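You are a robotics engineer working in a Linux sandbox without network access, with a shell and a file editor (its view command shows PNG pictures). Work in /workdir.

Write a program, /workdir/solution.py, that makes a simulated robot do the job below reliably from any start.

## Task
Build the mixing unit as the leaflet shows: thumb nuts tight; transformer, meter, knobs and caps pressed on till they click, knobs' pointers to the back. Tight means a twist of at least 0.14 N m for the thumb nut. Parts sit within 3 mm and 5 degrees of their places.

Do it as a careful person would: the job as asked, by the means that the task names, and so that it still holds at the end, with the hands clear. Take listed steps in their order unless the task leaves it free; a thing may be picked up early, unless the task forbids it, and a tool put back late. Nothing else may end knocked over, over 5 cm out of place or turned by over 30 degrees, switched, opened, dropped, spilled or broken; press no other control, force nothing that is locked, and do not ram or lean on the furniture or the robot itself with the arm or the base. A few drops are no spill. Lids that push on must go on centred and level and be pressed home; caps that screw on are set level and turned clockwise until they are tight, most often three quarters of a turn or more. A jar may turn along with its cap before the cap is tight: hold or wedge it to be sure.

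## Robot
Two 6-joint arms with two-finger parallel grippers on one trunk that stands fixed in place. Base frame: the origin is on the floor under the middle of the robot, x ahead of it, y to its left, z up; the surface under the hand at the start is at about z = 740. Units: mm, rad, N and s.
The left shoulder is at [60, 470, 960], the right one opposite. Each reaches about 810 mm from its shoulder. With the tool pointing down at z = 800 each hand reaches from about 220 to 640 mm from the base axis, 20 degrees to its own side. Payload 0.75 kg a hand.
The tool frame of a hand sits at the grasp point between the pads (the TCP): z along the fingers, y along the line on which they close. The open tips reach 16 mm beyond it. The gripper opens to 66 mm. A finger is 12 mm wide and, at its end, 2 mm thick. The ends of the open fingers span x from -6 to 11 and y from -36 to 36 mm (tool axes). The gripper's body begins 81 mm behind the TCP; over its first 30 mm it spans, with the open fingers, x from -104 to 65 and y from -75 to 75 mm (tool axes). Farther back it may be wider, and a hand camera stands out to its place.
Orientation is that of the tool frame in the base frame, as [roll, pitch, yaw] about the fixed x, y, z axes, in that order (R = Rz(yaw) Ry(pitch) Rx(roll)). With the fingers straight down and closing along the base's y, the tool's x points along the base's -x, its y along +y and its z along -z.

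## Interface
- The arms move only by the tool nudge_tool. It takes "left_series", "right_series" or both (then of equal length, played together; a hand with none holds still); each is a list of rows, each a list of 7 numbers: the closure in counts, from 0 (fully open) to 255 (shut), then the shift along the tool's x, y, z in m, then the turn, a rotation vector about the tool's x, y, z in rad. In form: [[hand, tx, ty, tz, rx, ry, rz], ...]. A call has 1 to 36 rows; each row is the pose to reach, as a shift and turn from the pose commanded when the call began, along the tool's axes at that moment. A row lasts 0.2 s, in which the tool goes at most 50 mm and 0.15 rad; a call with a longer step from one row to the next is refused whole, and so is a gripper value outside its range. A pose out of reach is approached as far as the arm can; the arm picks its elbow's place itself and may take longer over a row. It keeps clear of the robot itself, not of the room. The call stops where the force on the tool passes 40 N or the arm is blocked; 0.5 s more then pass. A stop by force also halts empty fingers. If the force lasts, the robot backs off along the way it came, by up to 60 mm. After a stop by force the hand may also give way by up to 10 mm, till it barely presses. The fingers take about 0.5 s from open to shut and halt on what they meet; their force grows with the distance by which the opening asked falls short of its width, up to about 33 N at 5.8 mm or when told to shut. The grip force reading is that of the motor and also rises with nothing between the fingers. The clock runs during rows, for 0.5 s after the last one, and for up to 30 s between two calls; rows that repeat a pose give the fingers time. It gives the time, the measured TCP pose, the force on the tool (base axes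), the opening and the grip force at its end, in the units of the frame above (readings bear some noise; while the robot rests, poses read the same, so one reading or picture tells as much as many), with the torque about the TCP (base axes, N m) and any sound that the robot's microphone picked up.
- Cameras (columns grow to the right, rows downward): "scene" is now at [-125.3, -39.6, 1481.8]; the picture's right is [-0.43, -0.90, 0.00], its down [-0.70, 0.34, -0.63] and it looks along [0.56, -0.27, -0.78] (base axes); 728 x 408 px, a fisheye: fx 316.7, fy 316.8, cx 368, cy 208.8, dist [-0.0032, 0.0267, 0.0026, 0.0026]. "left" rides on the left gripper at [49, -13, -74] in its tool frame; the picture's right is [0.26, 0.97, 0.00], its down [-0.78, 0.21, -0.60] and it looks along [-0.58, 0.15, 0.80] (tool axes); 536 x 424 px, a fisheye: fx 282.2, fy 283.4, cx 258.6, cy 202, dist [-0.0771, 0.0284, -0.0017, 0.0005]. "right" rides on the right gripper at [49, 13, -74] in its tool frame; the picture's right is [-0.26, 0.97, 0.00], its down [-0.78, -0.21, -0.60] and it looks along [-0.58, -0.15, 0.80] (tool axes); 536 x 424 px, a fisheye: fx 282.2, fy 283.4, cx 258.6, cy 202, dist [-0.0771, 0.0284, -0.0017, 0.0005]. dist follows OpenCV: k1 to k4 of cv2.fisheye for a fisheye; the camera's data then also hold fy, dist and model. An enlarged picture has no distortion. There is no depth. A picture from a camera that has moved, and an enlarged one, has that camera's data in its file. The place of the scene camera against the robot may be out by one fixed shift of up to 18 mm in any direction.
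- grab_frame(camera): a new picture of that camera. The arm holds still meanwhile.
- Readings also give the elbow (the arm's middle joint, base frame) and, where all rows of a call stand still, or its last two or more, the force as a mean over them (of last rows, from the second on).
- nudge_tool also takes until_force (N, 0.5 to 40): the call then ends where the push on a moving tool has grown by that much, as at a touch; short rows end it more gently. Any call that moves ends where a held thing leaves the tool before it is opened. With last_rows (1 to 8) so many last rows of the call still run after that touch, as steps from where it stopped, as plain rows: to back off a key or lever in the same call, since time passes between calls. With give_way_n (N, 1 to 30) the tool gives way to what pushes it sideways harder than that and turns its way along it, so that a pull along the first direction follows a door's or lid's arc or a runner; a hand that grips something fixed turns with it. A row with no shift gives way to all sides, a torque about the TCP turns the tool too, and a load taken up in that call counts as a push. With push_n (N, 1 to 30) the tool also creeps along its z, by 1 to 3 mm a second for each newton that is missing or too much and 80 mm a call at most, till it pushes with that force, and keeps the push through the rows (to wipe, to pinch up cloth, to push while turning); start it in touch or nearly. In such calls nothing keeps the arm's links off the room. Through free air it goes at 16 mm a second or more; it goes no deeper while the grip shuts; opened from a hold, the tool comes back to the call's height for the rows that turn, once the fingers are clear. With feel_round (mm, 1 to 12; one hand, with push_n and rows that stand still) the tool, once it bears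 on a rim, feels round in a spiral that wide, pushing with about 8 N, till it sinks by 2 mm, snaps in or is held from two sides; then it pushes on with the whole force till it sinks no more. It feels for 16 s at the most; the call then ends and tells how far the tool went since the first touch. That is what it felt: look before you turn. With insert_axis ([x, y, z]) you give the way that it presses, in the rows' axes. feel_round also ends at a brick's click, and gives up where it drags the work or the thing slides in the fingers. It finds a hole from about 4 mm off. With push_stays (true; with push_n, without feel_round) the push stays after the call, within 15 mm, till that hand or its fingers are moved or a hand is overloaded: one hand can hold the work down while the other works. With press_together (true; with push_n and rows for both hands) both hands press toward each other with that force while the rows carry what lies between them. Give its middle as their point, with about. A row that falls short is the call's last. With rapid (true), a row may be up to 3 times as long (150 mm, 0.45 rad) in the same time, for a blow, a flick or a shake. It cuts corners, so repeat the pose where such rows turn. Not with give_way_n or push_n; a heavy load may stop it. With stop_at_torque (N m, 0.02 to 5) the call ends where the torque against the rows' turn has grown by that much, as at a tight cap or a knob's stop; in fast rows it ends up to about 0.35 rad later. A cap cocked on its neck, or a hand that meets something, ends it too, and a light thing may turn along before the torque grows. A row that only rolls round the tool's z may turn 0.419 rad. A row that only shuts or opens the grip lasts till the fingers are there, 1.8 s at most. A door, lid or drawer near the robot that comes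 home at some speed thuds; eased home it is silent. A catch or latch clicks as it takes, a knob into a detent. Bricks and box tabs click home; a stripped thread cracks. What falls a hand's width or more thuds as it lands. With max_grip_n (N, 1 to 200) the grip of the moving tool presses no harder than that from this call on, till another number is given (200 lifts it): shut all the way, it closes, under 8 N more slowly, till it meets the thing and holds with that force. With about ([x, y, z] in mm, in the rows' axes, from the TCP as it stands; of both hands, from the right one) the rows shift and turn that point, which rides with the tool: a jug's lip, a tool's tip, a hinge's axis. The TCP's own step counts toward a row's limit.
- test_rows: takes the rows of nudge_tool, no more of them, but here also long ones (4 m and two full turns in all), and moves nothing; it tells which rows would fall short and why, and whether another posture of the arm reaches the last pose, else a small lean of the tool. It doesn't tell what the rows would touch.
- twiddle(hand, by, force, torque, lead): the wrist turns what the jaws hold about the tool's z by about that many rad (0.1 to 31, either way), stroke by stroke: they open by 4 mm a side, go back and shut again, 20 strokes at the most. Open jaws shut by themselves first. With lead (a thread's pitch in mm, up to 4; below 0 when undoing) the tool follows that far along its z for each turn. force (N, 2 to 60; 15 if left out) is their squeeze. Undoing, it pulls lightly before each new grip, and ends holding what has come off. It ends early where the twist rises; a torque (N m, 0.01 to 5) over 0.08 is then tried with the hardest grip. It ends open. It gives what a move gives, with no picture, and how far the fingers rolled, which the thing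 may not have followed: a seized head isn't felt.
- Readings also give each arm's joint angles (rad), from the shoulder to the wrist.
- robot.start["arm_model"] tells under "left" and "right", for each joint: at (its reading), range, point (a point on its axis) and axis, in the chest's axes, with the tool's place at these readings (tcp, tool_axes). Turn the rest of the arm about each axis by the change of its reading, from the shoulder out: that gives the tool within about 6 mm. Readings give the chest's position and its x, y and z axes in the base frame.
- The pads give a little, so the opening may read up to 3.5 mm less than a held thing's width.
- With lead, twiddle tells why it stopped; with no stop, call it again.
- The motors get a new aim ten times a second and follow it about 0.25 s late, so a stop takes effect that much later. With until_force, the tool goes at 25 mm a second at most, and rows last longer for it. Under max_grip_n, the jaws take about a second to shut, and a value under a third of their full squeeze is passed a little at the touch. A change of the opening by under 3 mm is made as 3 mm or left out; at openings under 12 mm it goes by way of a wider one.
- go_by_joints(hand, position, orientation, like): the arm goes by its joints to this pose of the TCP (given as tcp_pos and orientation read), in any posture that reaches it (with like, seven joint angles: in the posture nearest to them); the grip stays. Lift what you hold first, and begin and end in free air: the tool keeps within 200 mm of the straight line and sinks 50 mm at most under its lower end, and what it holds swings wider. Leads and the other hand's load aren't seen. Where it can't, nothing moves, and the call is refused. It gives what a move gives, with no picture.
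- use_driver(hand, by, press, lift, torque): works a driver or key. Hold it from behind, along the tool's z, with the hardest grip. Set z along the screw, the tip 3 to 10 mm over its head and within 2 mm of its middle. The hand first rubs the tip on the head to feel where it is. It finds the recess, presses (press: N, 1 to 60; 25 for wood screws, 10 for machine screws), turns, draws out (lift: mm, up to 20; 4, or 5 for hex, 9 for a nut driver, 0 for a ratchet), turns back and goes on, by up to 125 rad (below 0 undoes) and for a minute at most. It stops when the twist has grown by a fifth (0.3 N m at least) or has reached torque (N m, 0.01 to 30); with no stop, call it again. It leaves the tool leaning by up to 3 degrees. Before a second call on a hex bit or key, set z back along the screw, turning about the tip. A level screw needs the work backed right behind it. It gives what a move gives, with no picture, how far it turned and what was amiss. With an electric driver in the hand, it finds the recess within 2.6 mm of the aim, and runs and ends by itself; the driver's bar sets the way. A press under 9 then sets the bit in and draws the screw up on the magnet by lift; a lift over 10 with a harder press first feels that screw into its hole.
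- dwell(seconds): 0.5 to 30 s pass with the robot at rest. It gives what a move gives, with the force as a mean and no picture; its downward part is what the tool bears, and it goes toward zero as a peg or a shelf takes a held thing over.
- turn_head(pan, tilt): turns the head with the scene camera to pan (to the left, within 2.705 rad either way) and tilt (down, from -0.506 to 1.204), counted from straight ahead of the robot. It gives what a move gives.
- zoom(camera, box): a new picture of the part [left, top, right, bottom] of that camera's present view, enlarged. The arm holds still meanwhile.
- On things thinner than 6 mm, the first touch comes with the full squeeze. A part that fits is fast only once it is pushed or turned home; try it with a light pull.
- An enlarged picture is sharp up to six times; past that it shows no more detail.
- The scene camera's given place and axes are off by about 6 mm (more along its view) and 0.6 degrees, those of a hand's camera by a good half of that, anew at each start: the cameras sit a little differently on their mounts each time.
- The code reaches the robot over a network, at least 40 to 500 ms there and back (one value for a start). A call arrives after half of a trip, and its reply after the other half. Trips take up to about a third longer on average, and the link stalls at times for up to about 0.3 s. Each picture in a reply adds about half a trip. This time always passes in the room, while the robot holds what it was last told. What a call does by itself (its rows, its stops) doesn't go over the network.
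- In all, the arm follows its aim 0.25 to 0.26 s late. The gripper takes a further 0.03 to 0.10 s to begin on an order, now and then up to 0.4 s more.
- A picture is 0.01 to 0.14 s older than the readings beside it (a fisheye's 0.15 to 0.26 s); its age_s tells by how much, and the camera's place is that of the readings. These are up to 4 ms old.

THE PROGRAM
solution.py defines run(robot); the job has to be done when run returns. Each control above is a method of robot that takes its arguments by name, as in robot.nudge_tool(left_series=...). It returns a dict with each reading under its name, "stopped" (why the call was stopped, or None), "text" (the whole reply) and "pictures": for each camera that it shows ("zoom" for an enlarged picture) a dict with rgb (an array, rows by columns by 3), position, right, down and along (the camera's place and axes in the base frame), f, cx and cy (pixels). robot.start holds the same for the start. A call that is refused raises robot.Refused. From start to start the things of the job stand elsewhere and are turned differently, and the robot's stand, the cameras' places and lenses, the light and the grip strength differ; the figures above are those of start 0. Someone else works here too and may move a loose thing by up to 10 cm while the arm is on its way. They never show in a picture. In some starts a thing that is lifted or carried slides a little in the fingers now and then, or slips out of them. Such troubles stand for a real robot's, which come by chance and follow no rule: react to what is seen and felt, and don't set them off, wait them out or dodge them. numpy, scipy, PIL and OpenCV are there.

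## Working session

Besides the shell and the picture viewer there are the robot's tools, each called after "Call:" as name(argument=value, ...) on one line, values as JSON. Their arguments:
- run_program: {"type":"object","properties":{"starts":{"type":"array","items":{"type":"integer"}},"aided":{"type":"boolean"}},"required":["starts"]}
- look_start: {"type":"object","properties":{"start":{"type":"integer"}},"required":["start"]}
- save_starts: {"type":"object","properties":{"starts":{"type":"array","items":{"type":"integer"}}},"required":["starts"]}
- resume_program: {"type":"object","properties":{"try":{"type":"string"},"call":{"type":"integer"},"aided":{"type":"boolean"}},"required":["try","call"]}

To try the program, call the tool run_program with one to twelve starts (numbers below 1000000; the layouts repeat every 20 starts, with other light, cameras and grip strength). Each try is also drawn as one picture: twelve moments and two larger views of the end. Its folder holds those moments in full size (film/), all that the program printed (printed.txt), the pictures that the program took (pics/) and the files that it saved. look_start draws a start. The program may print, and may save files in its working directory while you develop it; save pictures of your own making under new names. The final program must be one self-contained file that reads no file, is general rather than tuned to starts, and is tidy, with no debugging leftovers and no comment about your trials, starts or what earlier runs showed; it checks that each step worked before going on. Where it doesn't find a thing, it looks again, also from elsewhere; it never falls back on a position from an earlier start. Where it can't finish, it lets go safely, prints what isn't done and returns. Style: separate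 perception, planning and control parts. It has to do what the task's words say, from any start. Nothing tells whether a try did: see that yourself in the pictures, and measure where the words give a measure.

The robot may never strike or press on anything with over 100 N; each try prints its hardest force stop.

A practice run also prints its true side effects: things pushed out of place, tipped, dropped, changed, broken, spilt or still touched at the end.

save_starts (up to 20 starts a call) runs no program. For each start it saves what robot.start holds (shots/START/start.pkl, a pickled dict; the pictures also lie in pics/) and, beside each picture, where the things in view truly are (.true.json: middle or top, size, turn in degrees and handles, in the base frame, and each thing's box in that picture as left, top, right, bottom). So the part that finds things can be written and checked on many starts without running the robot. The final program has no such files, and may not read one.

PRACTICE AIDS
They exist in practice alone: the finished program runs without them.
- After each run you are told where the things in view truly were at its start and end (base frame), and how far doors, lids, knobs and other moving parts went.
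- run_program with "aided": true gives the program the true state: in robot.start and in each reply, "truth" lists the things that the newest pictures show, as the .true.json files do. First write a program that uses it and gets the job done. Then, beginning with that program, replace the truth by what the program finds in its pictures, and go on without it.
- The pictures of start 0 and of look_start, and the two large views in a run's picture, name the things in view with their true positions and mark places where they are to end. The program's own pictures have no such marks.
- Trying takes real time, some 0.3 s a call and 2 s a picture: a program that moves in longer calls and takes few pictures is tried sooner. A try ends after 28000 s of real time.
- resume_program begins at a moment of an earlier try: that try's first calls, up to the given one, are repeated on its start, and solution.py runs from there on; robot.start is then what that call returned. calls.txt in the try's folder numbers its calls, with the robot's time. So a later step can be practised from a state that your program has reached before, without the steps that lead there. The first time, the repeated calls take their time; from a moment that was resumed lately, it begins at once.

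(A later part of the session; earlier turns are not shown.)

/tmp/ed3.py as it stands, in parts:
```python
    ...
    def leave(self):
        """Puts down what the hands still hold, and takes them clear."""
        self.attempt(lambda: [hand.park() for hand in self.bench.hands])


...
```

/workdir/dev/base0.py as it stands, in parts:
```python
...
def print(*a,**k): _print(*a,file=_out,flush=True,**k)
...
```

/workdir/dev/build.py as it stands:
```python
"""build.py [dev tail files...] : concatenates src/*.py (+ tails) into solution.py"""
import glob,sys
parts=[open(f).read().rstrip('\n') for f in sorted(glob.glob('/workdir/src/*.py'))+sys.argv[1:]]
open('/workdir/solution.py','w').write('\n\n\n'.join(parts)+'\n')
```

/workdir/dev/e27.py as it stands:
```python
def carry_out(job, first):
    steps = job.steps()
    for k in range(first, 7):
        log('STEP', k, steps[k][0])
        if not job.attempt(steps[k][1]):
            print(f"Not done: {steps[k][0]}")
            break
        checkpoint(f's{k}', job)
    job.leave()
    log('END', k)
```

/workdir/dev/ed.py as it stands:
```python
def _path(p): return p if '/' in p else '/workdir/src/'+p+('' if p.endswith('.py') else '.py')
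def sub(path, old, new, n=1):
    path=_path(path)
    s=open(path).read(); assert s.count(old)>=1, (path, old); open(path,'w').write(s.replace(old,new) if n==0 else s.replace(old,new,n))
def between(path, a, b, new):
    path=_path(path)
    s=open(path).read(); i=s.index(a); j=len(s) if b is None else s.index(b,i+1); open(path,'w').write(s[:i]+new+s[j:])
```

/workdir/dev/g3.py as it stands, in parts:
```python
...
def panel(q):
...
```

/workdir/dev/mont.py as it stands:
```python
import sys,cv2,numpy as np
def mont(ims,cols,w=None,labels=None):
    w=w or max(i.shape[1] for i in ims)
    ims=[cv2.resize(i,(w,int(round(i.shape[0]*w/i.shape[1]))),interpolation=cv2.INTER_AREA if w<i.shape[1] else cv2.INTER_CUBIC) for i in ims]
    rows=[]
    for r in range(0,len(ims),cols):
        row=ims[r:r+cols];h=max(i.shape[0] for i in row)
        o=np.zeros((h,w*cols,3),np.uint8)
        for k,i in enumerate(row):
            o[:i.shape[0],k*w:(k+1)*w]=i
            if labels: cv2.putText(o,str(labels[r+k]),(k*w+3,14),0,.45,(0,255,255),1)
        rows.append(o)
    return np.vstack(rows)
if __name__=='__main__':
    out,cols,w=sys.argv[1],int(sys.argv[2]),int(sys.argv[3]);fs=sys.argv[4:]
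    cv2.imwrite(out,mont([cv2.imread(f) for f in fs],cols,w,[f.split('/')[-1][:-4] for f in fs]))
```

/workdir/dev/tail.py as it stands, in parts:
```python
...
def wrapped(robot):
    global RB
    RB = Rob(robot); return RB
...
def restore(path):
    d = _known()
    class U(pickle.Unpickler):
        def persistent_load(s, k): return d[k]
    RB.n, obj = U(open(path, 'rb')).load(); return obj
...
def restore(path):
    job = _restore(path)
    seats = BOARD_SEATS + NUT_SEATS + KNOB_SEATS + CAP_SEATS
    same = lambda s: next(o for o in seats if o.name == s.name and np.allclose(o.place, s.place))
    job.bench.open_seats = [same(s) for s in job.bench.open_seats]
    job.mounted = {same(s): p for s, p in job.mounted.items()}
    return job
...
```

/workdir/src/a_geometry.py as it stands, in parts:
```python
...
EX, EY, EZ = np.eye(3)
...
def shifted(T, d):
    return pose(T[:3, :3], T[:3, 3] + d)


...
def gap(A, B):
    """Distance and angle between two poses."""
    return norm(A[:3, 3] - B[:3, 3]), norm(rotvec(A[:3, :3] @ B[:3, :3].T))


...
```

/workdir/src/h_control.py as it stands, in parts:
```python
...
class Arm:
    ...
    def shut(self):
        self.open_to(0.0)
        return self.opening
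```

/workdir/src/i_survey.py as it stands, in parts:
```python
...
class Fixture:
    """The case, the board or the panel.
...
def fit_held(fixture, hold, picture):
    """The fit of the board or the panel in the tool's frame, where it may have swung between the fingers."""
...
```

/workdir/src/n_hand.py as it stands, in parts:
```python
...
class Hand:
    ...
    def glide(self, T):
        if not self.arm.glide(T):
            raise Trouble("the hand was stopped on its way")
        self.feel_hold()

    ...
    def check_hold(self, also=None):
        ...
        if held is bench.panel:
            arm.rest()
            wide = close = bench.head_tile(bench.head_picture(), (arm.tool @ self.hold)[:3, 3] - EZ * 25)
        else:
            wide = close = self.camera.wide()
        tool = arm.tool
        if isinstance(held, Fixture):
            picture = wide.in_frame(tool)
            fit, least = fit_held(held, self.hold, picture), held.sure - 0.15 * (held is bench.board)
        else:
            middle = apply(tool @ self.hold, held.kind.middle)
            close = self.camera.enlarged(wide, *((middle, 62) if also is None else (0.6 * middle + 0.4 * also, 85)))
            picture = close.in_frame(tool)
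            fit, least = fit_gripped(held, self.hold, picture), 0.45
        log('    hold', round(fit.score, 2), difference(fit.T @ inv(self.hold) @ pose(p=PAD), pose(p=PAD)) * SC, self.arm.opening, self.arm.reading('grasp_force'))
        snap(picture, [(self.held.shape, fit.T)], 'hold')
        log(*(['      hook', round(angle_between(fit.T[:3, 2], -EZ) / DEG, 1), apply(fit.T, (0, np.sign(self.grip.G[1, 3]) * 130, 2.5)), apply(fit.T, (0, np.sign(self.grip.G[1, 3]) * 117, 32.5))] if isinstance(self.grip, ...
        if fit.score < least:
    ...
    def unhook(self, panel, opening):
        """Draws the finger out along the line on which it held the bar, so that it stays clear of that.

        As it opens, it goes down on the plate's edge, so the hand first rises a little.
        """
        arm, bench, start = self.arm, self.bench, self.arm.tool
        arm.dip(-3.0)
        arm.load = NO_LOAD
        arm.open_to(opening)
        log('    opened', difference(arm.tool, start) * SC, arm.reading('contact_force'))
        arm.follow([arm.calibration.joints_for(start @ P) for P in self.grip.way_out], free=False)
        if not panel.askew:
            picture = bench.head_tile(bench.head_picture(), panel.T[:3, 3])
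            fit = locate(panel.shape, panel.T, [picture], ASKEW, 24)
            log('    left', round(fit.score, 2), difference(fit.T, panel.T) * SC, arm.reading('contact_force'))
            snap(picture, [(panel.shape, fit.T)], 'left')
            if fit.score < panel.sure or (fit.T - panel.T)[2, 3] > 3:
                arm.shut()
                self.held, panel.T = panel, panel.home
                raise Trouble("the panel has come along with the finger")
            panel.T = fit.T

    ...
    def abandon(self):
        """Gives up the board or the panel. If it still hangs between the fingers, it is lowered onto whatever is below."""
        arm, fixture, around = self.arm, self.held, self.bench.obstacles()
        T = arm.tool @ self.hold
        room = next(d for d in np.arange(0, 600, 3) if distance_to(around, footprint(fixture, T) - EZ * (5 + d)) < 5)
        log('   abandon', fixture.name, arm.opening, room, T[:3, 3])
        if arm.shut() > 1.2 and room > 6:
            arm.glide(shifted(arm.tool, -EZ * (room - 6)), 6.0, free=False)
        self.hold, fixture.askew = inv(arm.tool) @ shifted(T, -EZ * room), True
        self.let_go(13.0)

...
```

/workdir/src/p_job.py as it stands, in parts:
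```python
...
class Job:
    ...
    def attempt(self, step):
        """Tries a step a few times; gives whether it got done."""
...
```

```bash
cd /workdir && P=runs/061_start514/pics; python3 dev/mont.py /tmp/r104.png 3 530 $P/362_right.png $P/371_scene.png $P/372_zoom.png $P/374_scene.png $P/375_zoom.png $P/384_scene.png; grep -n "^def fit_held" -A28 src/j_parts.py src/i_survey.py | cut -d- -f3-; grep -n "^class Hook" -A52 src/l_grips.py | cut -d- -f2-; grep -n "^def panel_grips" -A22 src/l_grips.py | cut -d- -f2-;  grep -n "^def as_held" -A14 src/l_grips.py | cut -d- -f2-; grep -n "def recover" -A32 src/m_bench.py | cut -d- -f2-;  grep -n "def clear_hands" -A14 src/m_bench.py | cut -d- -f2-; grep -n "def head_tile" -A14 src/m_bench.py | cut -d- -f2-; grep -n "def head_picture" -A10 src/m_bench.py | cut -d- -f2-
```

```text
src/i_survey.py:132:def fit_held(fixture, hold, picture):
    """The fit of the board or the panel in the tool's frame, where it may have swung between the fingers."""
    shape = fixture.shape
    fits = [locate(shape, hold, [picture], [3, 1, 3, 0.05, 0.05, 0.05], 16, pivot=PAD)]
    if fits[0].score < fixture.sure:
        fits += [locate(shape, turned(hold, rot(swing), PAD), [picture], [3, 1, 3, 0.1, 0.2, 0.1], 16, pivot=PAD)
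                 for swing in grid(np.linspace(-0.2, 0.2, 5), np.linspace(-0.4, 0.4, 9), [-0.1, 0, 0.1])]
    return max(fits, key=lambda fit: fit.score - 0.2 * gap(fit.T, hold)[1])


def levelling(resting, eye):
    """The change of the world that puts these sizes and poses level on top of the mat."""
    points = np.vstack([apply(T, [(i * size[0] / 2, j * size[1] / 2, 0) for i in (1, -1) for j in (1, -1)])
                        for size, T in resting])
    middle = points.mean(0)
    normal = np.linalg.svd(points - middle)[2][2]
    change = turned(np.eye(4), turn_onto(normal * np.sign(normal[2]), EZ), eye)
    return shifted(change, EZ * (MAT_TOP - apply(change, middle)[2]))


def laid_flat(T, level=MAT_TOP):
    return flat_pose(T[0, 3], T[1, 3], level, heading(T[:, 0]))


60:class Hook(Grip):
    """A hold on the bar of one of the panel's handles, with a finger threaded under it from the inside.

    The tips shut beyond the bar. The edge of the plate comes to bear on the back of the threaded finger, which takes the
    panel's weight as a lever, whatever the strength of the grip. The ways in and out are given in the frame of the tool.
    """

    spares, gap = (15,), 15.0

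    def __init__(self, side, lean, cost):
        def along_bar(tilt, depth):
            R = rot(EX * side * tilt * DEG) @ tool_axes(0.0, lean)
            return pose(R, (0, side * HANDLE_Y, BAR_LEVEL) + R[:, 2] * depth - R @ PAD)

        super().__init__(np.zeros(3), 0.0, 0.0, 1.0, cost - 2.1)
        self.coming, self.G = along_bar(49, 22), along_bar(40.5, 44.5)
        self.way_in = pose(p=(0, 5 * side, 23))
        self.way_out = [inv(self.G) @ along_bar(*stop) for stop in np.linspace((40.5, 44.5), (48, -14), 9)[1:]]

    @property
    def leaving(self):
        return self.G @ self.way_out[3]


def panel_grips(for_seating):
    """Hooks, or else grips with the tips down on the plate, on a handle's front leg, which leans flat against the inner finger.

    That finger is turned a little towards the panel's middle, or the panel would swing about the closing line.
    """
    for side, lean in grid([-1, 1], [0, 12]):
        yield Hook(side, lean * DEG, 0.25 * (side + 1) * for_seating + lean / 30)
    side = -1 if for_seating else 1
    for lean, cost in ((6, 0.0), (13, 0.05), (0, 0.05), (20, 0.15), (-10, 0.4)):
        yaw = side * (6 + 0.1 * lean) * DEG
        grip = Grip(np.array([-32.5, HANDLE_Y * side, 7.5]), yaw, lean * DEG, 8.0, 2 + cost)
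        grip.G = grip.coming = turned(grip.G, rot(rz(yaw) @ EX * -side * TAPER), apply(grip.G, PAD))
        grip.spares, grip.sink = (11,), 6.0
        yield grip


def shoving_poses(case, way):
    """Poses of the open fingers 12 mm short of a wall of the case, first those that don't wedge on its rim."""
    half = abs(way[:2]) @ case.size / 2
    pulls = [(half - 3, -11), (half - 3, 0), *((-half, lean) for lean in (-11, 0, 12, 24, 36))]
    pushes = [(-half, lean) for lean in (20, 30, 10, 38, 46)]
    yaw, options = (0.0, pulls) if way[0] < 0 else (heading(way), pushes)
    for wall, lean in options:
        poses = (Grip(way * (wall - back) + EZ * 32, yaw, lean * DEG, 0.0).G for back in range(12, 50))
        yield from islice((P for P in poses if finger_room(P, FULL_OPENING, [(case.shape, np.eye(4))]) > 11), 1)


def part_grips(part, leans):
    """Grips on the sides of a part, leaning about the line on which the fingers close.
84:def panel_grips(for_seating):
    """Hooks, or else grips with the tips down on the plate, on a handle's front leg, which leans flat against the inner finger.

    That finger is turned a little towards the panel's middle, or the panel would swing about the closing line.
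    """
    for side, lean in grid([-1, 1], [0, 12]):
        yield Hook(side, lean * DEG, 0.25 * (side + 1) * for_seating + lean / 30)
    side = -1 if for_seating else 1
    for lean, cost in ((6, 0.0), (13, 0.05), (0, 0.05), (20, 0.15), (-10, 0.4)):
        yaw = side * (6 + 0.1 * lean) * DEG
        grip = Grip(np.array([-32.5, HANDLE_Y * side, 7.5]), yaw, lean * DEG, 8.0, 2 + cost)
        grip.G = grip.coming = turned(grip.G, rot(rz(yaw) @ EX * -side * TAPER), apply(grip.G, PAD))
        grip.spares, grip.sink = (11,), 6.0
        yield grip


def shoving_poses(case, way):
    """Poses of the open fingers 12 mm short of a wall of the case, first those that don't wedge on its rim."""
    half = abs(way[:2]) @ case.size / 2
    pulls = [(half - 3, -11), (half - 3, 0), *((-half, lean) for lean in (-11, 0, 12, 24, 36))]
    pushes = [(-half, lean) for lean in (20, 30, 10, 38, 46)]
    yaw, options = (0.0, pulls) if way[0] < 0 else (heading(way), pushes)
    for wall, lean in options:
155:def as_held(grip, T):
    """Where a thing that lay at T in the tool's frame lies once the fingers have squared it and drawn it between them."""
    point = apply(grip.G, PAD)
    T = turned(T, turn_onto(T[:3, :3] @ grip.G[:3, 1], EY), apply(T, point))
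    return shifted(T, -EY * apply(T, point)[1])


def way_up(T):
    """The direction nearest to straight up in which the open fingers leave what is between them."""
    return unit(EZ - T[2, 1] * T[:3, 1])


def awkwardness(arm, poses):
    """A cost for each pose of the tool: it grows with the lean, the stretch of the arm and the turn of the wrist."""
    wrists = poses[:, :3, 3] - poses[:, :3, 2] * HAND + EZ * HOVER - arm.shoulder
217:    def recover(self):
        """After a trouble: the hands back off, the table is looked over, and what they hold is put down."""
        for hand in self.hands:
            hand.back_off()
        self.look_from_head()
        for hand in self.hands:
            if hand.held:
                hand.put_aside()

    def looks(self):
        """Ever more thorough looks for parts, with a pause after each: round where one was lost, or from the corners in."""
        places = apply(self.mat, grid([-115, 55], np.arange(-420, 440, 170), [0]))
        if self.lost_at is None:
            places = sorted(places, key=lambda place: -norm(place - apply(self.mat, (150, 30, 0))))
        else:
            places = [self.lost_at, *sorted(places, key=lambda place: norm(place - self.lost_at))]
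            self.blanks = [blank for blank in self.blanks if norm(blank - self.lost_at) > 110]
        for place in [*places[:2], None, *places[2:]]:
            yield self.look_from_head() if place is None else self.scan(place)
            self.doubts.sort(key=lambda doubt: norm(doubt - places[0]))
            while self.doubts and place is not places[0]:
                yield self.inspect(self.doubts.pop(0))
        self.blanks = []
        for part in list(self.parts):
            yield self.inspect(part.centre)

    def search(self, seat):
        """Looks about till the parts for a seat and its likes are known."""
        for _ in chain([None], self.looks()):
            if not self.lacks(seat):
                break
        self.lost_at = None

213:    def clear_hands(self):
        for hand in self.hands:
            hand.park()

    def recover(self):
        """After a trouble: the hands back off, the table is looked over, and what they hold is put down."""
        for hand in self.hands:
            hand.back_off()
        self.look_from_head()
        for hand in self.hands:
            if hand.held:
                hand.put_aside()

    def looks(self):
        """Ever more thorough looks for parts, with a pause after each: round where one was lost, or from the corners in."""
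68:    def head_tile(self, wide, point):
        tile = self.head.enlarged(wide, point, 400)
        tile.blockers = list(wide.blockers)
        return tile

73:    def head_tiles(self, wide):
        """Enlarged pictures of the whole mat."""
        return [self.head_tile(wide, apply(self.mat, (-20, y, 0))) for y in (-350, -100, 150, 400)]

    def level_head(self, pictures, resting):
        """Corrects the head's camera so that flat things of these sizes and poses lie level; gives their new poses."""
        change = levelling(resting, pictures[0].camera[:3, 3])
        self.head.correct(change, pictures)
        return [laid_flat(change @ T) for _, T in resting]

    def map_table(self):
        """Finds the mat and the three large things on it, and levels the head's camera by them."""
        for head in (None, (-0.3, 0.9), (-0.6, 0.8), (0.1, 0.8)):
            if head:
                self.robot.turn_head(pan=head[0], tilt=head[1])
63:    def head_picture(self):
        wide = self.head.wide()
        wide.blockers = arm_blockers(self.left.arm) + arm_blockers(self.right.arm)
        return wide

    def head_tile(self, wide, point):
        tile = self.head.enlarged(wide, point, 400)
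        tile.blockers = list(wide.blockers)
        return tile

    def head_tiles(self, wide):
```

View /tmp/r104.png

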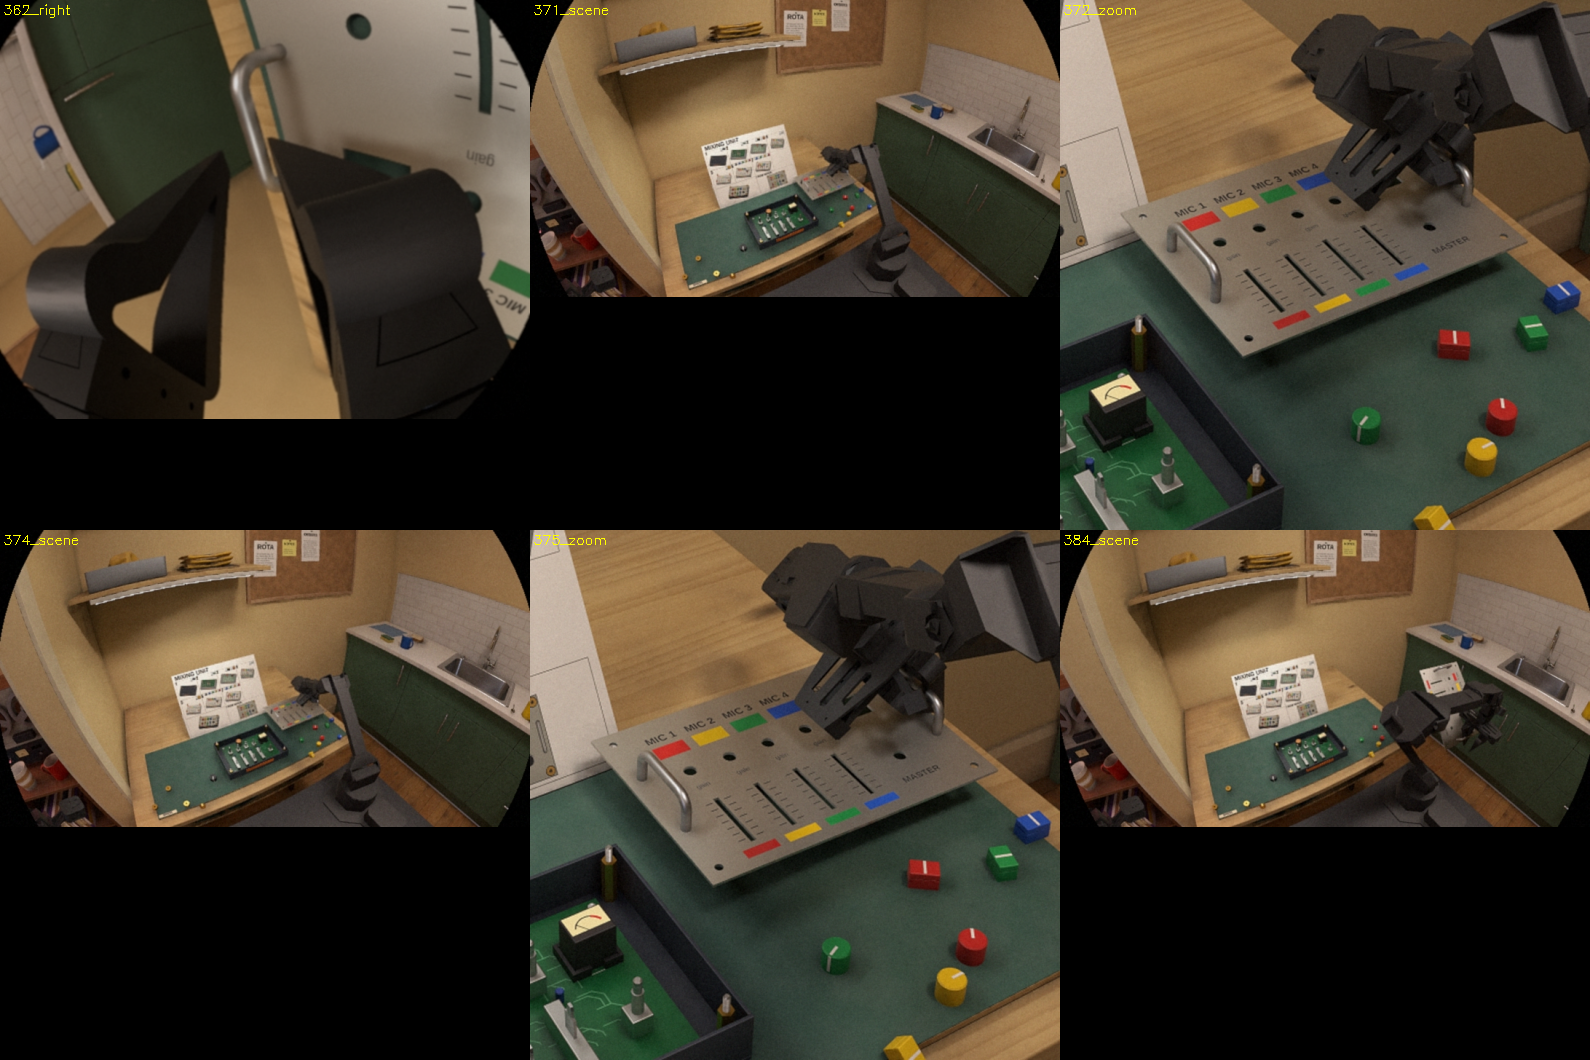

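```bash
cd /workdir && sed -i 's/range(first, 7)/range(first, 6)/; s/def carry_out(job, first):/TRIES = 2\ndef carry_out(job, first):/' dev/e27.py && python3 dev/build.py dev/tail.py dev/e27.py; grep -n "^class Fixture" -A22 src/*.py | cut -d- -f3-; grep -n "Fixture(" src/*.py | cut -c1-220; grep -n "^def panel_shape" -A32 src/c_things.py | cut -d- -f2-; sed -n 60,238p src/d_vision.py
```

```text
src/i_survey.py:11:class Fixture:
    """The case, the board or the panel.

    Its outline is a rectangle of this size at the height of its rim. A fit of it with the sure score needs no second look.
    Its home is where it last lay on the mat; if it slips from the hand, it may come to lie askew on other things.
    """

    def __init__(self, name, shape, size, rim, weight, sure):
        self.name, self.shape, self.size, self.rim, self.weight, self.sure = name, shape, size, rim, weight, sure
        self.corners = grid([-size[0] / 2, size[0] / 2], [-size[1] / 2, size[1] / 2], [0])
        self.T = self.home = None
        self.askew = False


def nearest_first(pictures, point):
    """The pictures that show a point, the one with it nearest to its middle first."""
    return sorted((p for p in pictures if p.inside(p.project(point), -80)),
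                  key=lambda p: norm(p.project(point) - p.size / 2))


def green_step(picture, T):
    """How much greener the picture is just inside the two ends of the mat at a pose than just outside them."""
    ends = grid(np.linspace(-160, 160, 33), [-MAT_SIZE[1] / 2, MAT_SIZE[1] / 2], [0])
src/m_bench.py:17:        self.case = Fixture("case", copy.deepcopy(CASE), (179.4, 259.2), CASE_RIM, 0.0, 0.72)
src/m_bench.py:18:        self.board = Fixture("board", BOARD, (150, 210), BOARD_THICKNESS, 1.0, 0.62)
src/m_bench.py:19:        self.panel = Fixture("panel", PANEL, (180, 260), PANEL_THICKNESS, 3.5, 0.78)
92:def panel_shape():
    s = Shape(2.5)
    z = PANEL_THICKNESS
    s.box(0, 0, 0, z, 180, 260, edges="t")
    for x, y in STUDS:
        s.circle(x, y, z, 5.9, facing=EZ)
    for x, y in POTS:
        s.circle(x, y, z, 10.2, facing=EZ)
    for x, y, length, width in PANEL_PATCHES:
        s.rectangle(x, y, z, length, width, facing=EZ)
    for y in (HANDLE_Y, -HANDLE_Y):
        s.box(0, y, BAR_LEVEL - 4, BAR_LEVEL + 4, 72, 8, edges="")
        for x in (32, -32):
            s.cylinder(x, y, z, BAR_LEVEL - 4, 8, edges="s")
    return s


def room_shape():
    """The table, the door jamb on its left and the leaning leaflet, in the frame of the mat."""
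    s = Shape(1.0)
    s.box(0, 0, -500, TABLE_TOP - MAT_TOP, 2000, 2000, edges="")
    s.box(0, 0, -500, 0, *MAT_SIZE, edges="")
    s.box(462, 618, -500, 1500, 1000, 160, edges="")
    for low in range(0, 280, 40):
        s.box(284 + 0.4 * low, 0, low, low + 40, 200, 440, edges="")
    return s


def stand_shape():
    s = Shape(1.0)
    s.box(-200, 0, 0, 835, 790, 1400, edges="")
    return s

        if self.dist is None:
            d = unit(np.concatenate([a, np.ones_like(a[..., :1])], -1))
        else:
            bent = np.linalg.norm(a, axis=-1, keepdims=True) + 1e-9
            theta = bent
            for _ in range(10):
                theta = bent / self._bend(theta)
            d = np.concatenate([a / bent * np.sin(theta), np.cos(theta)], -1)
        return d @ self.camera[:3, :3].T

    def inside(self, pixels, margin=3):
        ok = ((pixels > margin) & (pixels < self.size - 1 - margin)).all(-1)
        if self.dist is not None:
            ok &= np.linalg.norm((pixels - self.centre) / self.f, axis=-1) < FISHEYE_FIELD
        return ok

    def sample(self, pixels, image=None):
        image = self.tone if image is None else image
        flat = np.asarray(pixels, np.float32).reshape(-1, 2)
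        width = 1024
        padded = np.zeros((-(-len(flat) // width) * width, 2), np.float32)
        padded[:len(flat)] = flat
        if not len(flat):
            return np.zeros((*np.shape(pixels)[:-1], 3), np.float32)
        out = cv2.remap(image, padded.reshape(-1, width, 2), None, cv2.INTER_LINEAR,
                        borderMode=cv2.BORDER_REPLICATE)
        return out.reshape(-1, 3)[:len(flat)].reshape(*np.shape(pixels)[:-1], 3).astype(np.float32)

    def in_frame(self, T):
        """The same picture for work in the frame of a thing that is at T."""
        other = copy.copy(self)
        other.camera = inv(T) @ self.camera
        other.blockers = [(shape, inv(T) @ at, margin) for shape, at, margin in self.blockers]
        return other

    def sees(self, points):
        """Which points are in the frame and not behind one of the picture's blockers."""
        ok = self.inside(self.project(points))
        for shape, T, margin in self.blockers:
            back = inv(T)
            ok[ok] = ~shape.hides(apply(back, points[ok]), apply(back, self.camera[:3, 3]), margin)
        return ok


class Cutout(Picture):
    """The surroundings of a point in a picture, redrawn without distortion at so many pixels a mm."""

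    def __init__(self, source, point, width, scale):
        eye, axes = source.camera[:3, 3], source.camera[:3, :3]
        scale = min(scale, 1.6 * source.f[0] / norm(point - eye))
        n, f = int(width * scale), scale * norm(point - eye)
        camera = pose(turn_onto(axes[:, 2], point - eye) @ axes, eye)
        steps = (np.arange(2 * n) / 2 - 0.25 - n / 2) / f
        pixels = source.project(apply(camera, np.dstack([*np.meshgrid(steps, steps), np.ones((2 * n, 2 * n))])))
        fine = cv2.remap(source.rgb, pixels.astype(np.float32), None, cv2.INTER_LINEAR, borderMode=cv2.BORDER_REPLICATE)
        super().__init__(dict(rgb=cv2.resize(fine, (n, n), interpolation=cv2.INTER_AREA), f=f, cx=n / 2, cy=n / 2), camera)
        self.source, self.scale = source, scale

    def sees(self, points):
        return self.inside(self.project(points)) & self.source.sees(points)


class Outline:
    """The edge points of a shape that one picture should show when the shape is at a pose."""

    def __init__(self, shape, T, picture, most=700):
        eye = apply(inv(T), picture.camera[:3, 3])
        points = shape.edge_points(eye)
        facing = shape.rows[:, 6:9]
        ok = ~facing.any(1) | ((unit(eye - points) * facing).sum(1) > 0.1)
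        ok[ok] = picture.sees(apply(T, points[ok]))
        index = np.flatnonzero(ok)
        if len(index) > 2 * most:
            index = index[np.linspace(0, len(index) - 1, 2 * most).astype(int)]
        self.index = index[~shape.hides(points[index], eye)]
        self.points = points[self.index]
        self.weights = shape.rows[self.index, 10]
        self.picture = picture
        self.pixels = picture.project(apply(T, self.points))
        ahead = picture.project(apply(T, self.points + 0.1 * shape.rows[self.index, 3:6]))
        self.along = unit(ahead - self.pixels)
        self.lengths = shape.step * np.linalg.norm(np.cross(unit(self.points - eye), shape.rows[self.index, 3:6]), axis=1)
        self.normals = self.along[:, ::-1] * (1, -1)

    def find_edges(self, reach, keep=3):
        """Looks across the outline for edges: their offsets in pixels and how sure each is, 0 to 1."""
        s = np.arange(-reach - 3, reach + 4, dtype=float)
        across = self.pixels[:, None] + s[:, None] * self.normals[:, None]
        profile = sum(self.picture.sample(across + k * self.along[:, None]) for k in (-2, 0, 2)) / 3
        slopes = (profile[:, 2:] - profile[:, :-2]) / 2
        slope = np.linalg.norm(slopes, axis=2) + 1e-6
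        left, mid, right = slope[:, 1:-3], slope[:, 2:-2], slope[:, 3:-1]
        sharpness = np.clip(3.2 - 4 * np.minimum(slope[:, :-4], slope[:, 4:]) / mid, 0.15, 1)
        strength = np.linalg.norm(slopes[:, 2:-2] * 10 / np.sqrt(profile[:, 3:-3] + 10), axis=2)
        strength *= (mid > left) & (mid >= right) & (strength > 0.25 * strength.max(1, keepdims=True))
        offset = s[3:-3] + np.clip((left - right) / (2 * (left - 2 * mid + right) - 1e-6), -0.5, 0.5)
        best = np.argsort(-strength, 1)[:, :keep]
        self.offsets = np.take_along_axis(offset, best, 1)
        self.sureness = np.take_along_axis(sharpness * np.clip((strength / self.picture.grain - 1.5) / 3, 0, 1), best, 1)

    def misfit(self, T, scale):
        """Distance from each point to the edge that suits it best, and its robust weight."""
        moved = ((self.picture.project(apply(T, self.points)) - self.pixels) * self.normals).sum(1)
        errors = self.offsets - moved[:, None]
        merit = self.sureness * np.maximum(0, 1 - (errors / scale) ** 2) ** 2
        pick = (np.arange(len(moved)), merit.argmax(1))
        return errors[pick], merit[pick]

    def jacobian(self, T, pivot):
        P = apply(T, self.points)
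        here = self.picture.project(P)
        G = np.stack([((self.picture.project(P + 0.01 * e) - here) * self.normals).sum(1) * 100
                      for e in np.eye(3)], 1)
        return np.c_[G, np.cross(P - pivot, G)]

    def shift_scores(self, shifts):
        """How well the outline lies on edges of its own direction when slid about in the picture."""
        layer = np.round(np.arctan2(*self.normals.T[::-1]) / np.pi * DIRECTIONS).astype(int) % DIRECTIONS
        x, y = (np.clip(np.round(self.pixels[:, i] + shifts[:, i, None]).astype(int), 0, self.picture.size[i] - 1)
                for i in (0, 1))
        return (self.picture.crests[layer, y, x] / 255 - CHANCE) @ (self.weights * self.lengths)


class Fit:
    """A fitted pose, the share of its outline that lies on edges, and its standard errors."""

    def __init__(self, T, score, count, covariance):
        self.T, self.score, self.count, self.covariance = T, score, count, covariance
        self.sigma = np.sqrt(np.diag(covariance))


def fit_edges(shape, T, pictures, sigma, reaches=(12, 7, 4, 3), pivot=None, prior=None, most=700):
    """Moves the shape till its edges lie on those of the pictures.

    sigma holds the standard errors of the prior pose: three shifts, then three turns about the pivot.
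    """
    prior = T if prior is None else prior
    pivot = prior[:3, 3] if pivot is None else pivot
    anchor = apply(inv(prior), pivot)
    stiffness = np.diag(1 / np.asarray(sigma, float) ** 2)
    H = stiffness
    for reach in reaches:
        outlines = [o for o in (Outline(shape, T, p, most) for p in pictures) if len(o.index)]
        if not outlines:
            return Fit(T, 0.0, 0, np.linalg.inv(stiffness))
        for o in outlines:
            o.find_edges(reach)
        for scale in np.maximum(np.array([1.3, 1.0, 0.8, 0.6]) * reach, 1.6):
            pivot = apply(T, anchor)
            H = stiffness.copy()
            b = -stiffness @ np.r_[pivot - apply(prior, anchor), rotvec(T @ inv(prior))]
            for o in outlines:
                errors, merit = o.misfit(T, scale)
                J = o.jacobian(T, pivot)
                w = merit * o.weights / (0.6 * scale) ** 2
                H += J.T @ (J * w[:, None])
                b += J.T @ (w * errors)
            step = np.linalg.solve(H, b)
            T = shifted(turned(T, rot(step[3:]), pivot), step[:3])
    merit = np.concatenate([o.misfit(T, 3.0)[1] for o in outlines])
    weights = np.concatenate([o.weights for o in outlines])
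    return Fit(T, float(merit @ weights / weights.sum()), len(merit), np.linalg.inv(H))


def slide_to_edges(shape, T, picture, reach, keep=3, most=150):
    """Poses near T, turned about the camera, at which the outline lies best on edges."""
    outline = Outline(shape, T, picture, most)
    if len(outline.index) < 10:
        return [T]
    stride = max(1.5, reach / 22)
    steps = np.arange(-reach, reach + 0.1, stride)
    shifts = np.stack(np.meshgrid(steps, steps), -1).reshape(-1, 2)
    scores = cv2.GaussianBlur(outline.shift_scores(shifts).reshape(len(steps), -1), (0, 0), 0.8)
    peaks = np.flatnonzero(scores == cv2.dilate(scores, np.ones((5, 5))))
    middle = outline.pixels.mean(0)
    return [turned(T, turn_onto(picture.rays(middle), picture.rays(middle + shifts[i])), picture.camera[:3, 3])
            for i in peaks[np.argsort(-scores.ravel()[peaks])][:keep]]
```

Call:
run_program(starts=[514], aided=true)

```text
start 514: the program ran to its end; ended at 603 s after 340 calls; force stops 0; side effects: mx panel is still touched; picture: runs/062_start514/film.png
truly, at the start (base frame, mm): circuit board middle [584.0, 7.0, 771.0], turned -90.0 degrees; mixing unit panel middle [579.0, -598.0, 766.0], turned -90.0 degrees; copper transformer middle [375.0, 67.0, 760.0], turned -24.0 degrees; level meter middle [457.0, -31.0, 760.0], turned 72.0 degrees; gain knob middle [380.0, -609.0, 756.0], turned -126.0 degrees; fader cap middle [452.0, -627.0, 755.0], turned -37.0 degrees; thumb nut middle [328.0, -29.0, 750.0], turned 85.0 degrees; gain knob middle [360.0, -573.0, 756.0], turned 180.0 degrees; fader cap middle [332.0, -512.0, 753.0], turned 106.0 degrees; thumb nut middle [356.0, 22.0, 754.0], turned -160.0 degrees; gain knob middle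 [421.0, -523.0, 756.0], turned 24.0 degrees; fader cap middle [432.0, -685.0, 755.0], turned 71.0 degrees; thumb nut middle [448.0, 71.0, 754.0], turned 130.0 degrees; gain knob middle [340.0, -682.0, 756.0], turned 125.0 degrees; fader cap middle [450.0, -732.0, 755.0], turned -5.0 degrees; thumb nut middle [388.0, 141.0, 754.0], turned -90.0 degrees
truly, at the end (base frame, mm): circuit board middle [474.0, -296.0, 783.0], turned -90.0 degrees; mixing unit panel middle [140.0, -663.0, 1097.0], turned 170.0 degrees; copper transformer middle [532.0, -271.0, 774.0], turned -63.0 degrees; level meter middle [501.0, -370.0, 779.0], turned -90.0 degrees; fader cap middle [452.0, -627.0, 755.0], turned -37.0 degrees; thumb nut middle [328.0, -29.0, 750.0], turned 85.0 degrees; gain knob middle [360.0, -573.0, 756.0], turned 180.0 degrees; fader cap middle [332.0, -512.0, 753.0], turned 105.0 degrees; thumb nut middle [356.0, 22.0, 754.0], turned -160.0 degrees; fader cap middle [432.0, -685.0, 755.0], turned 71.0 degrees; thumb nut middle [448.0, 71.0, 754.0], turned 130.0 degrees; gain knob middle [340.0, -682.0, 756.0], turned 125.0 degrees; fader cap middle [450.0, -732.0, 755.0], turned -5.0 degrees; thumb nut middle [388.0, 141.0, 754.0], turned -90.0 degrees; master knob middle [424.0, -110.0, 756.0], turned 79.0 degrees
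truly, parts that move: teal mailer left front ear turns from 90 (shut) to 0 (open) degrees: -0 at the start, -0 to -0 on the way, -0 at the end; teal mailer front wall turns from 90 (shut) to 0 (open) degrees: 0 at the start, 0 to 0 on the way, 0 at the end
Trouble: the panel is not in the hand as it should be.
Trouble: the panel is out of reach.
Not done: panel
```

```bash
cd /workdir; grep -a -A40 "STEP 5" runs/062_start514/out.txt | grep -a -v "settle\|parts \[" | cut -c1-190; ls runs/062_start514/ov | tail -4; python3 dev/mont.py /tmp/r105.png 1 900 $(ls runs/062_start514/ov/*hold* | tail -1); for f in runs/0[45]*/out.txt; do grep -a -B1 "  hook " $f | grep -a " hold " | awk '{print $4}'; done | sort -n | uniq -c | head -12; ls runs/062_start514/pics | grep png | sort -n | tail -12 | tr '\n' ' '
```

```text
[306 373s] STEP 5 panel
[306 373s] case needs 0 [-1. -0. -0.]
[306 373s] grip 0.14169087149835935 40.500000000134186
[310 376s]     sight panel [0.92] 99 [ 1.52  0.79 -0.01 -2.97 -0.92 -1.33]
[313 377s]     at grip [ 0.6   0.68 -0.37 -4.76 -0.97  2.81]
[314 378s]     threaded [-0.28  1.69  0.81  0.25  1.16 -5.8 ] [1.3, -0.3, -1.6]
[319 392s]     hold 0.77 [  2.94  -1.74   0.96 -11.6    3.34  13.02] 0.0 26.9
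[319 392s]       hook 41.2 [4.39 7.66 2.61] [  4.54  -2.3  -28.53]
[319 392s] TROUBLE the panel is not in the hand as it should be
[322 408s]     hold 0.76 [  2.54  -1.7    0.98 -12.89   3.78  11.88] 0.0 26.7
[322 408s]       hook 41.2 [3.99 7.67 2.62] [  4.13  -2.33 -28.51]
[322 408s]    abandon panel 0.0 33 [ 576.13 -599.03  784.6 ]
[325 414s]     opened [ 0.39 -0.49  1.3  -1.16 -4.95 -0.97] [1.9, -1.0, -5.1]
[335 426s]    refound case 0.79 [-0.82 -0.05 -0.01  0.04 -0.03  7.02]
[335 451s]    refound panel 0.42 [187.13 378.8   -3.6   -1.84  -2.6    3.55]
[335 522s]    askew panel 0.52 [ 5.99 -2.35 30.31  3.21  4.43 -0.43]
[335 525s] case needs 0 [-1. -0. -0.]
[335 527s] TROUBLE the panel is out of reach
[340 541s]    refound case 0.79 [ 0.   -0.01 -0.01  0.03 -0.03 -0.  ]
[340 566s]    refound panel 0.39 [ -5.55 -24.6  -30.35  -3.21  -4.33   0.3 ]
[340 639s]    askew panel 0.53 [ 5.96 -2.33 30.32  3.26  4.69 -0.18]
[340 642s] END 5
0319_hold.jpg
0322_hold.jpg
0335_askew.jpg
0340_askew.jpg
      1 0.8
      1 0.81
      2 0.82
      6 0.83
      5 0.84
      5 0.85
      4 0.86
      7 0.87
      4 0.88
      5 0.89
      8 0.9
      2 0.91
355_scene.png 356_zoom.png 365_scene.png 366_zoom.png 367_zoom.png 368_zoom.png 369_zoom.png 370_scene.png 371_zoom.png 372_zoom.png 373_zoom.png 374_zoom.png 
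```

View /tmp/r105.png

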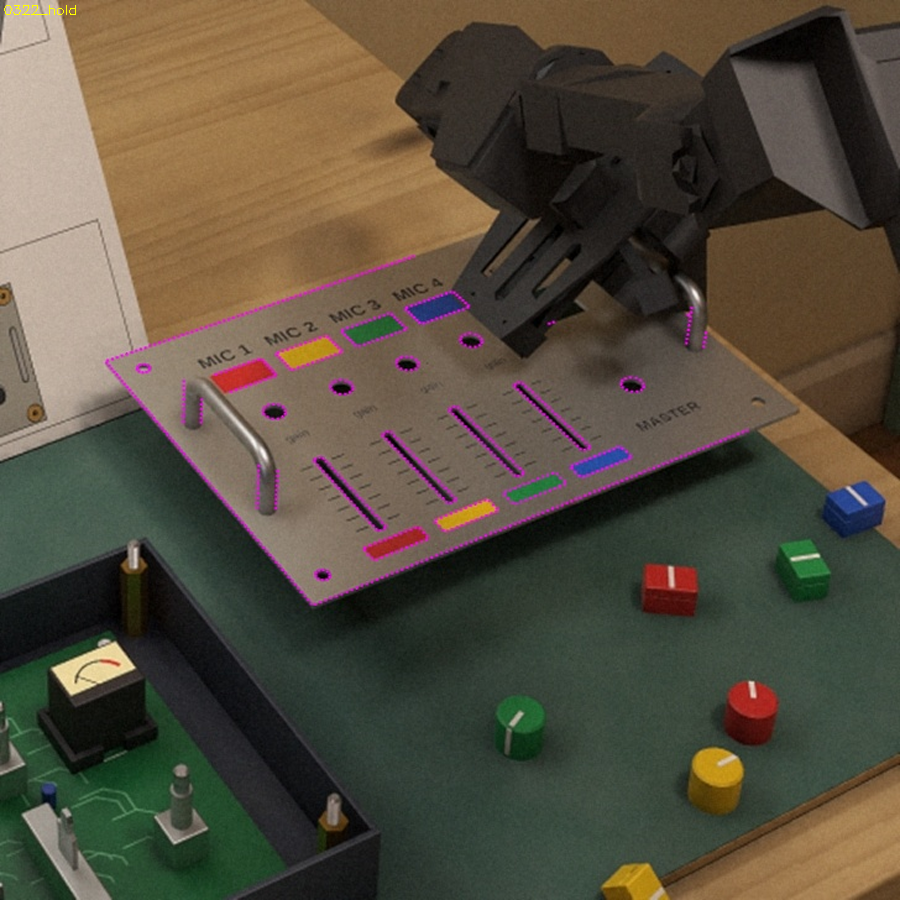

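```bash
cd /workdir && python3 - <<'E'
exec(open('/workdir/dev/ed.py').read())
sub('i_survey','''        self.askew = False

''','''        self.askew = False

    def least_score(self, T, expected):
        """The score that a fit at T must have. Near the expected pose less will do, since dim light lowers all scores."""
        shift, turn = gap(T, expected)
        return self.sure - (0.14 if shift < 15 and turn < 0.08 else 0.0)

''')
sub('n_hand','''            fit, least = fit_held(held, self.hold, picture), held.sure - 0.15 * (held is bench.board)
''','''            fit = fit_held(held, self.hold, picture)
            least = held.sure - 0.15 if held is bench.board else held.least_score(fit.T, self.hold)
''')
sub('n_hand','''            if fit.score < panel.sure or (fit.T - panel.T)[2, 3] > 3:''','''            if fit.score < panel.least_score(fit.T, panel.T) or (fit.T - panel.T)[2, 3] > 3:''')
sub('n_hand','''        if arm.shut() > 1.2 and room > 6:
            arm.glide(shifted(arm.tool, -EZ * (room - 6)), 6.0, free=False)
''','''        way = room + 5 if isinstance(self.grip, Hook) else (room - 6) * (arm.shut() > 1.2)
        if way > 0:
            arm.glide(shifted(arm.tool, -EZ * way), 6.0, free=False)
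''')
sub('n_hand','''If it still hangs between the fingers, it is lowered onto whatever is below.''','''If it may still hang on the fingers, it is lowered onto whatever is below.''')
E
grep -n "\.sure" src/*.py | cut -c1-200; grep -n "def refind" -A42 src/m_bench.py | cut -d- -f2-; grep -a CHECKPOINT runs/062_start514/out.txt | tail -1
cat > dev/e28.py <<'E'
def run(robot):
    robot = wrapped(robot)
    job = restore('/workdir/runs/062_start514/s4.ck')
    plain_score, count = Fixture.least_score, [0]
    def forced(self, T, expected):
        count[0] += 1
        return 0.99 if count[0] <= 2 else plain_score(self, T, expected)
    Fixture.least_score = forced
    globals()['TRIES'] = 3
    print(job.attempt(job.seat_panel))
    job.leave()
E
python3 dev/build.py dev/tail.py dev/e28.py
```

```text
src/d_vision.py:158:        self.sureness = np.take_along_axis(sharpness * np.clip((strength / self.picture.grain - 1.5) / 3, 0, 1), best, 1)
src/d_vision.py:164:        merit = self.sureness * np.maximum(0, 1 - (errors / scale) ** 2) ** 2
src/i_survey.py:19:        self.name, self.shape, self.size, self.rim, self.weight, self.sure = name, shape, size, rim, weight, sure
src/i_survey.py:27:        return self.sure - (0.14 if shift < 15 and turn < 0.08 else 0.0)
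src/i_survey.py:141:    if fits[0].score < fixture.sure:
src/n_hand.py:103:            if not fits or fits[0].score < fixture.sure:
src/n_hand.py:108:        if fit.score < max(fixture.sure - 0.09, 0.6) or fit.count < 40:
src/n_hand.py:154:            least = held.sure - 0.15 if held is bench.board else held.least_score(fit.T, self.hold)
[306 373s] CHECKPOINT s4 call 306
```

Call:
resume_program(try="062_start514", call=306, aided=true)

```text
start 514: the program ran to its end; ended at 675 s after 76 calls; force stops 0; side effects: none; picture: runs/063_start514/film.png
truly, at the start (base frame, mm): circuit board middle [584.0, 7.0, 771.0], turned -90.0 degrees; mixing unit panel middle [579.0, -598.0, 766.0], turned -90.0 degrees; copper transformer middle [375.0, 67.0, 760.0], turned -24.0 degrees; level meter middle [457.0, -31.0, 760.0], turned 72.0 degrees; gain knob middle [380.0, -609.0, 756.0], turned -126.0 degrees; fader cap middle [452.0, -627.0, 755.0], turned -37.0 degrees; thumb nut middle [328.0, -29.0, 750.0], turned 85.0 degrees; gain knob middle [360.0, -573.0, 756.0], turned 180.0 degrees; fader cap middle [332.0, -512.0, 753.0], turned 106.0 degrees; thumb nut middle [356.0, 22.0, 754.0], turned -160.0 degrees; gain knob middle [421.0, -523.0, 756.0], turned 24.0 degrees; fader cap middle [432.0, -685.0, 755.0], turned 71.0 degrees; thumb nut middle [448.0, 71.0, 754.0], turned 130.0 degrees; gain knob middle [340.0, -682.0, 756.0], turned 125.0 degrees; fader cap middle [450.0, -732.0, 755.0], turned -5.0 degrees; thumb nut middle [388.0, 141.0, 754.0], turned -90.0 degrees
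truly, at the end (base frame, mm): circuit board middle [473.0, -297.0, 783.0], turned -91.0 degrees; mixing unit panel middle [474.0, -296.0, 809.0], turned -91.0 degrees; copper transformer middle [532.0, -272.0, 774.0], turned -64.0 degrees; level meter middle [500.0, -371.0, 779.0], turned -90.0 degrees; gain knob middle [380.0, -609.0, 756.0], turned -126.0 degrees; fader cap middle [452.0, -627.0, 755.0], turned -37.0 degrees; thumb nut middle [328.0, -29.0, 750.0], turned 85.0 degrees; gain knob middle [360.0, -573.0, 756.0], turned 180.0 degrees; fader cap middle [332.0, -511.0, 753.0], turned 102.0 degrees; thumb nut middle [356.0, 22.0, 754.0], turned -160.0 degrees; gain knob middle [421.0, -523.0, 756.0], turned 24.0 degrees; fader cap middle [432.0, -685.0, 755.0], turned 71.0 degrees; thumb nut middle [448.0, 71.0, 754.0], turned 130.0 degrees; gain knob middle [340.0, -682.0, 756.0], turned 125.0 degrees; fader cap middle [450.0, -732.0, 755.0], turned -5.0 degrees; thumb nut middle [383.0, 160.0, 750.0], turned 177.0 degrees
Trouble: the panel is not in the hand as it should be.
True
```

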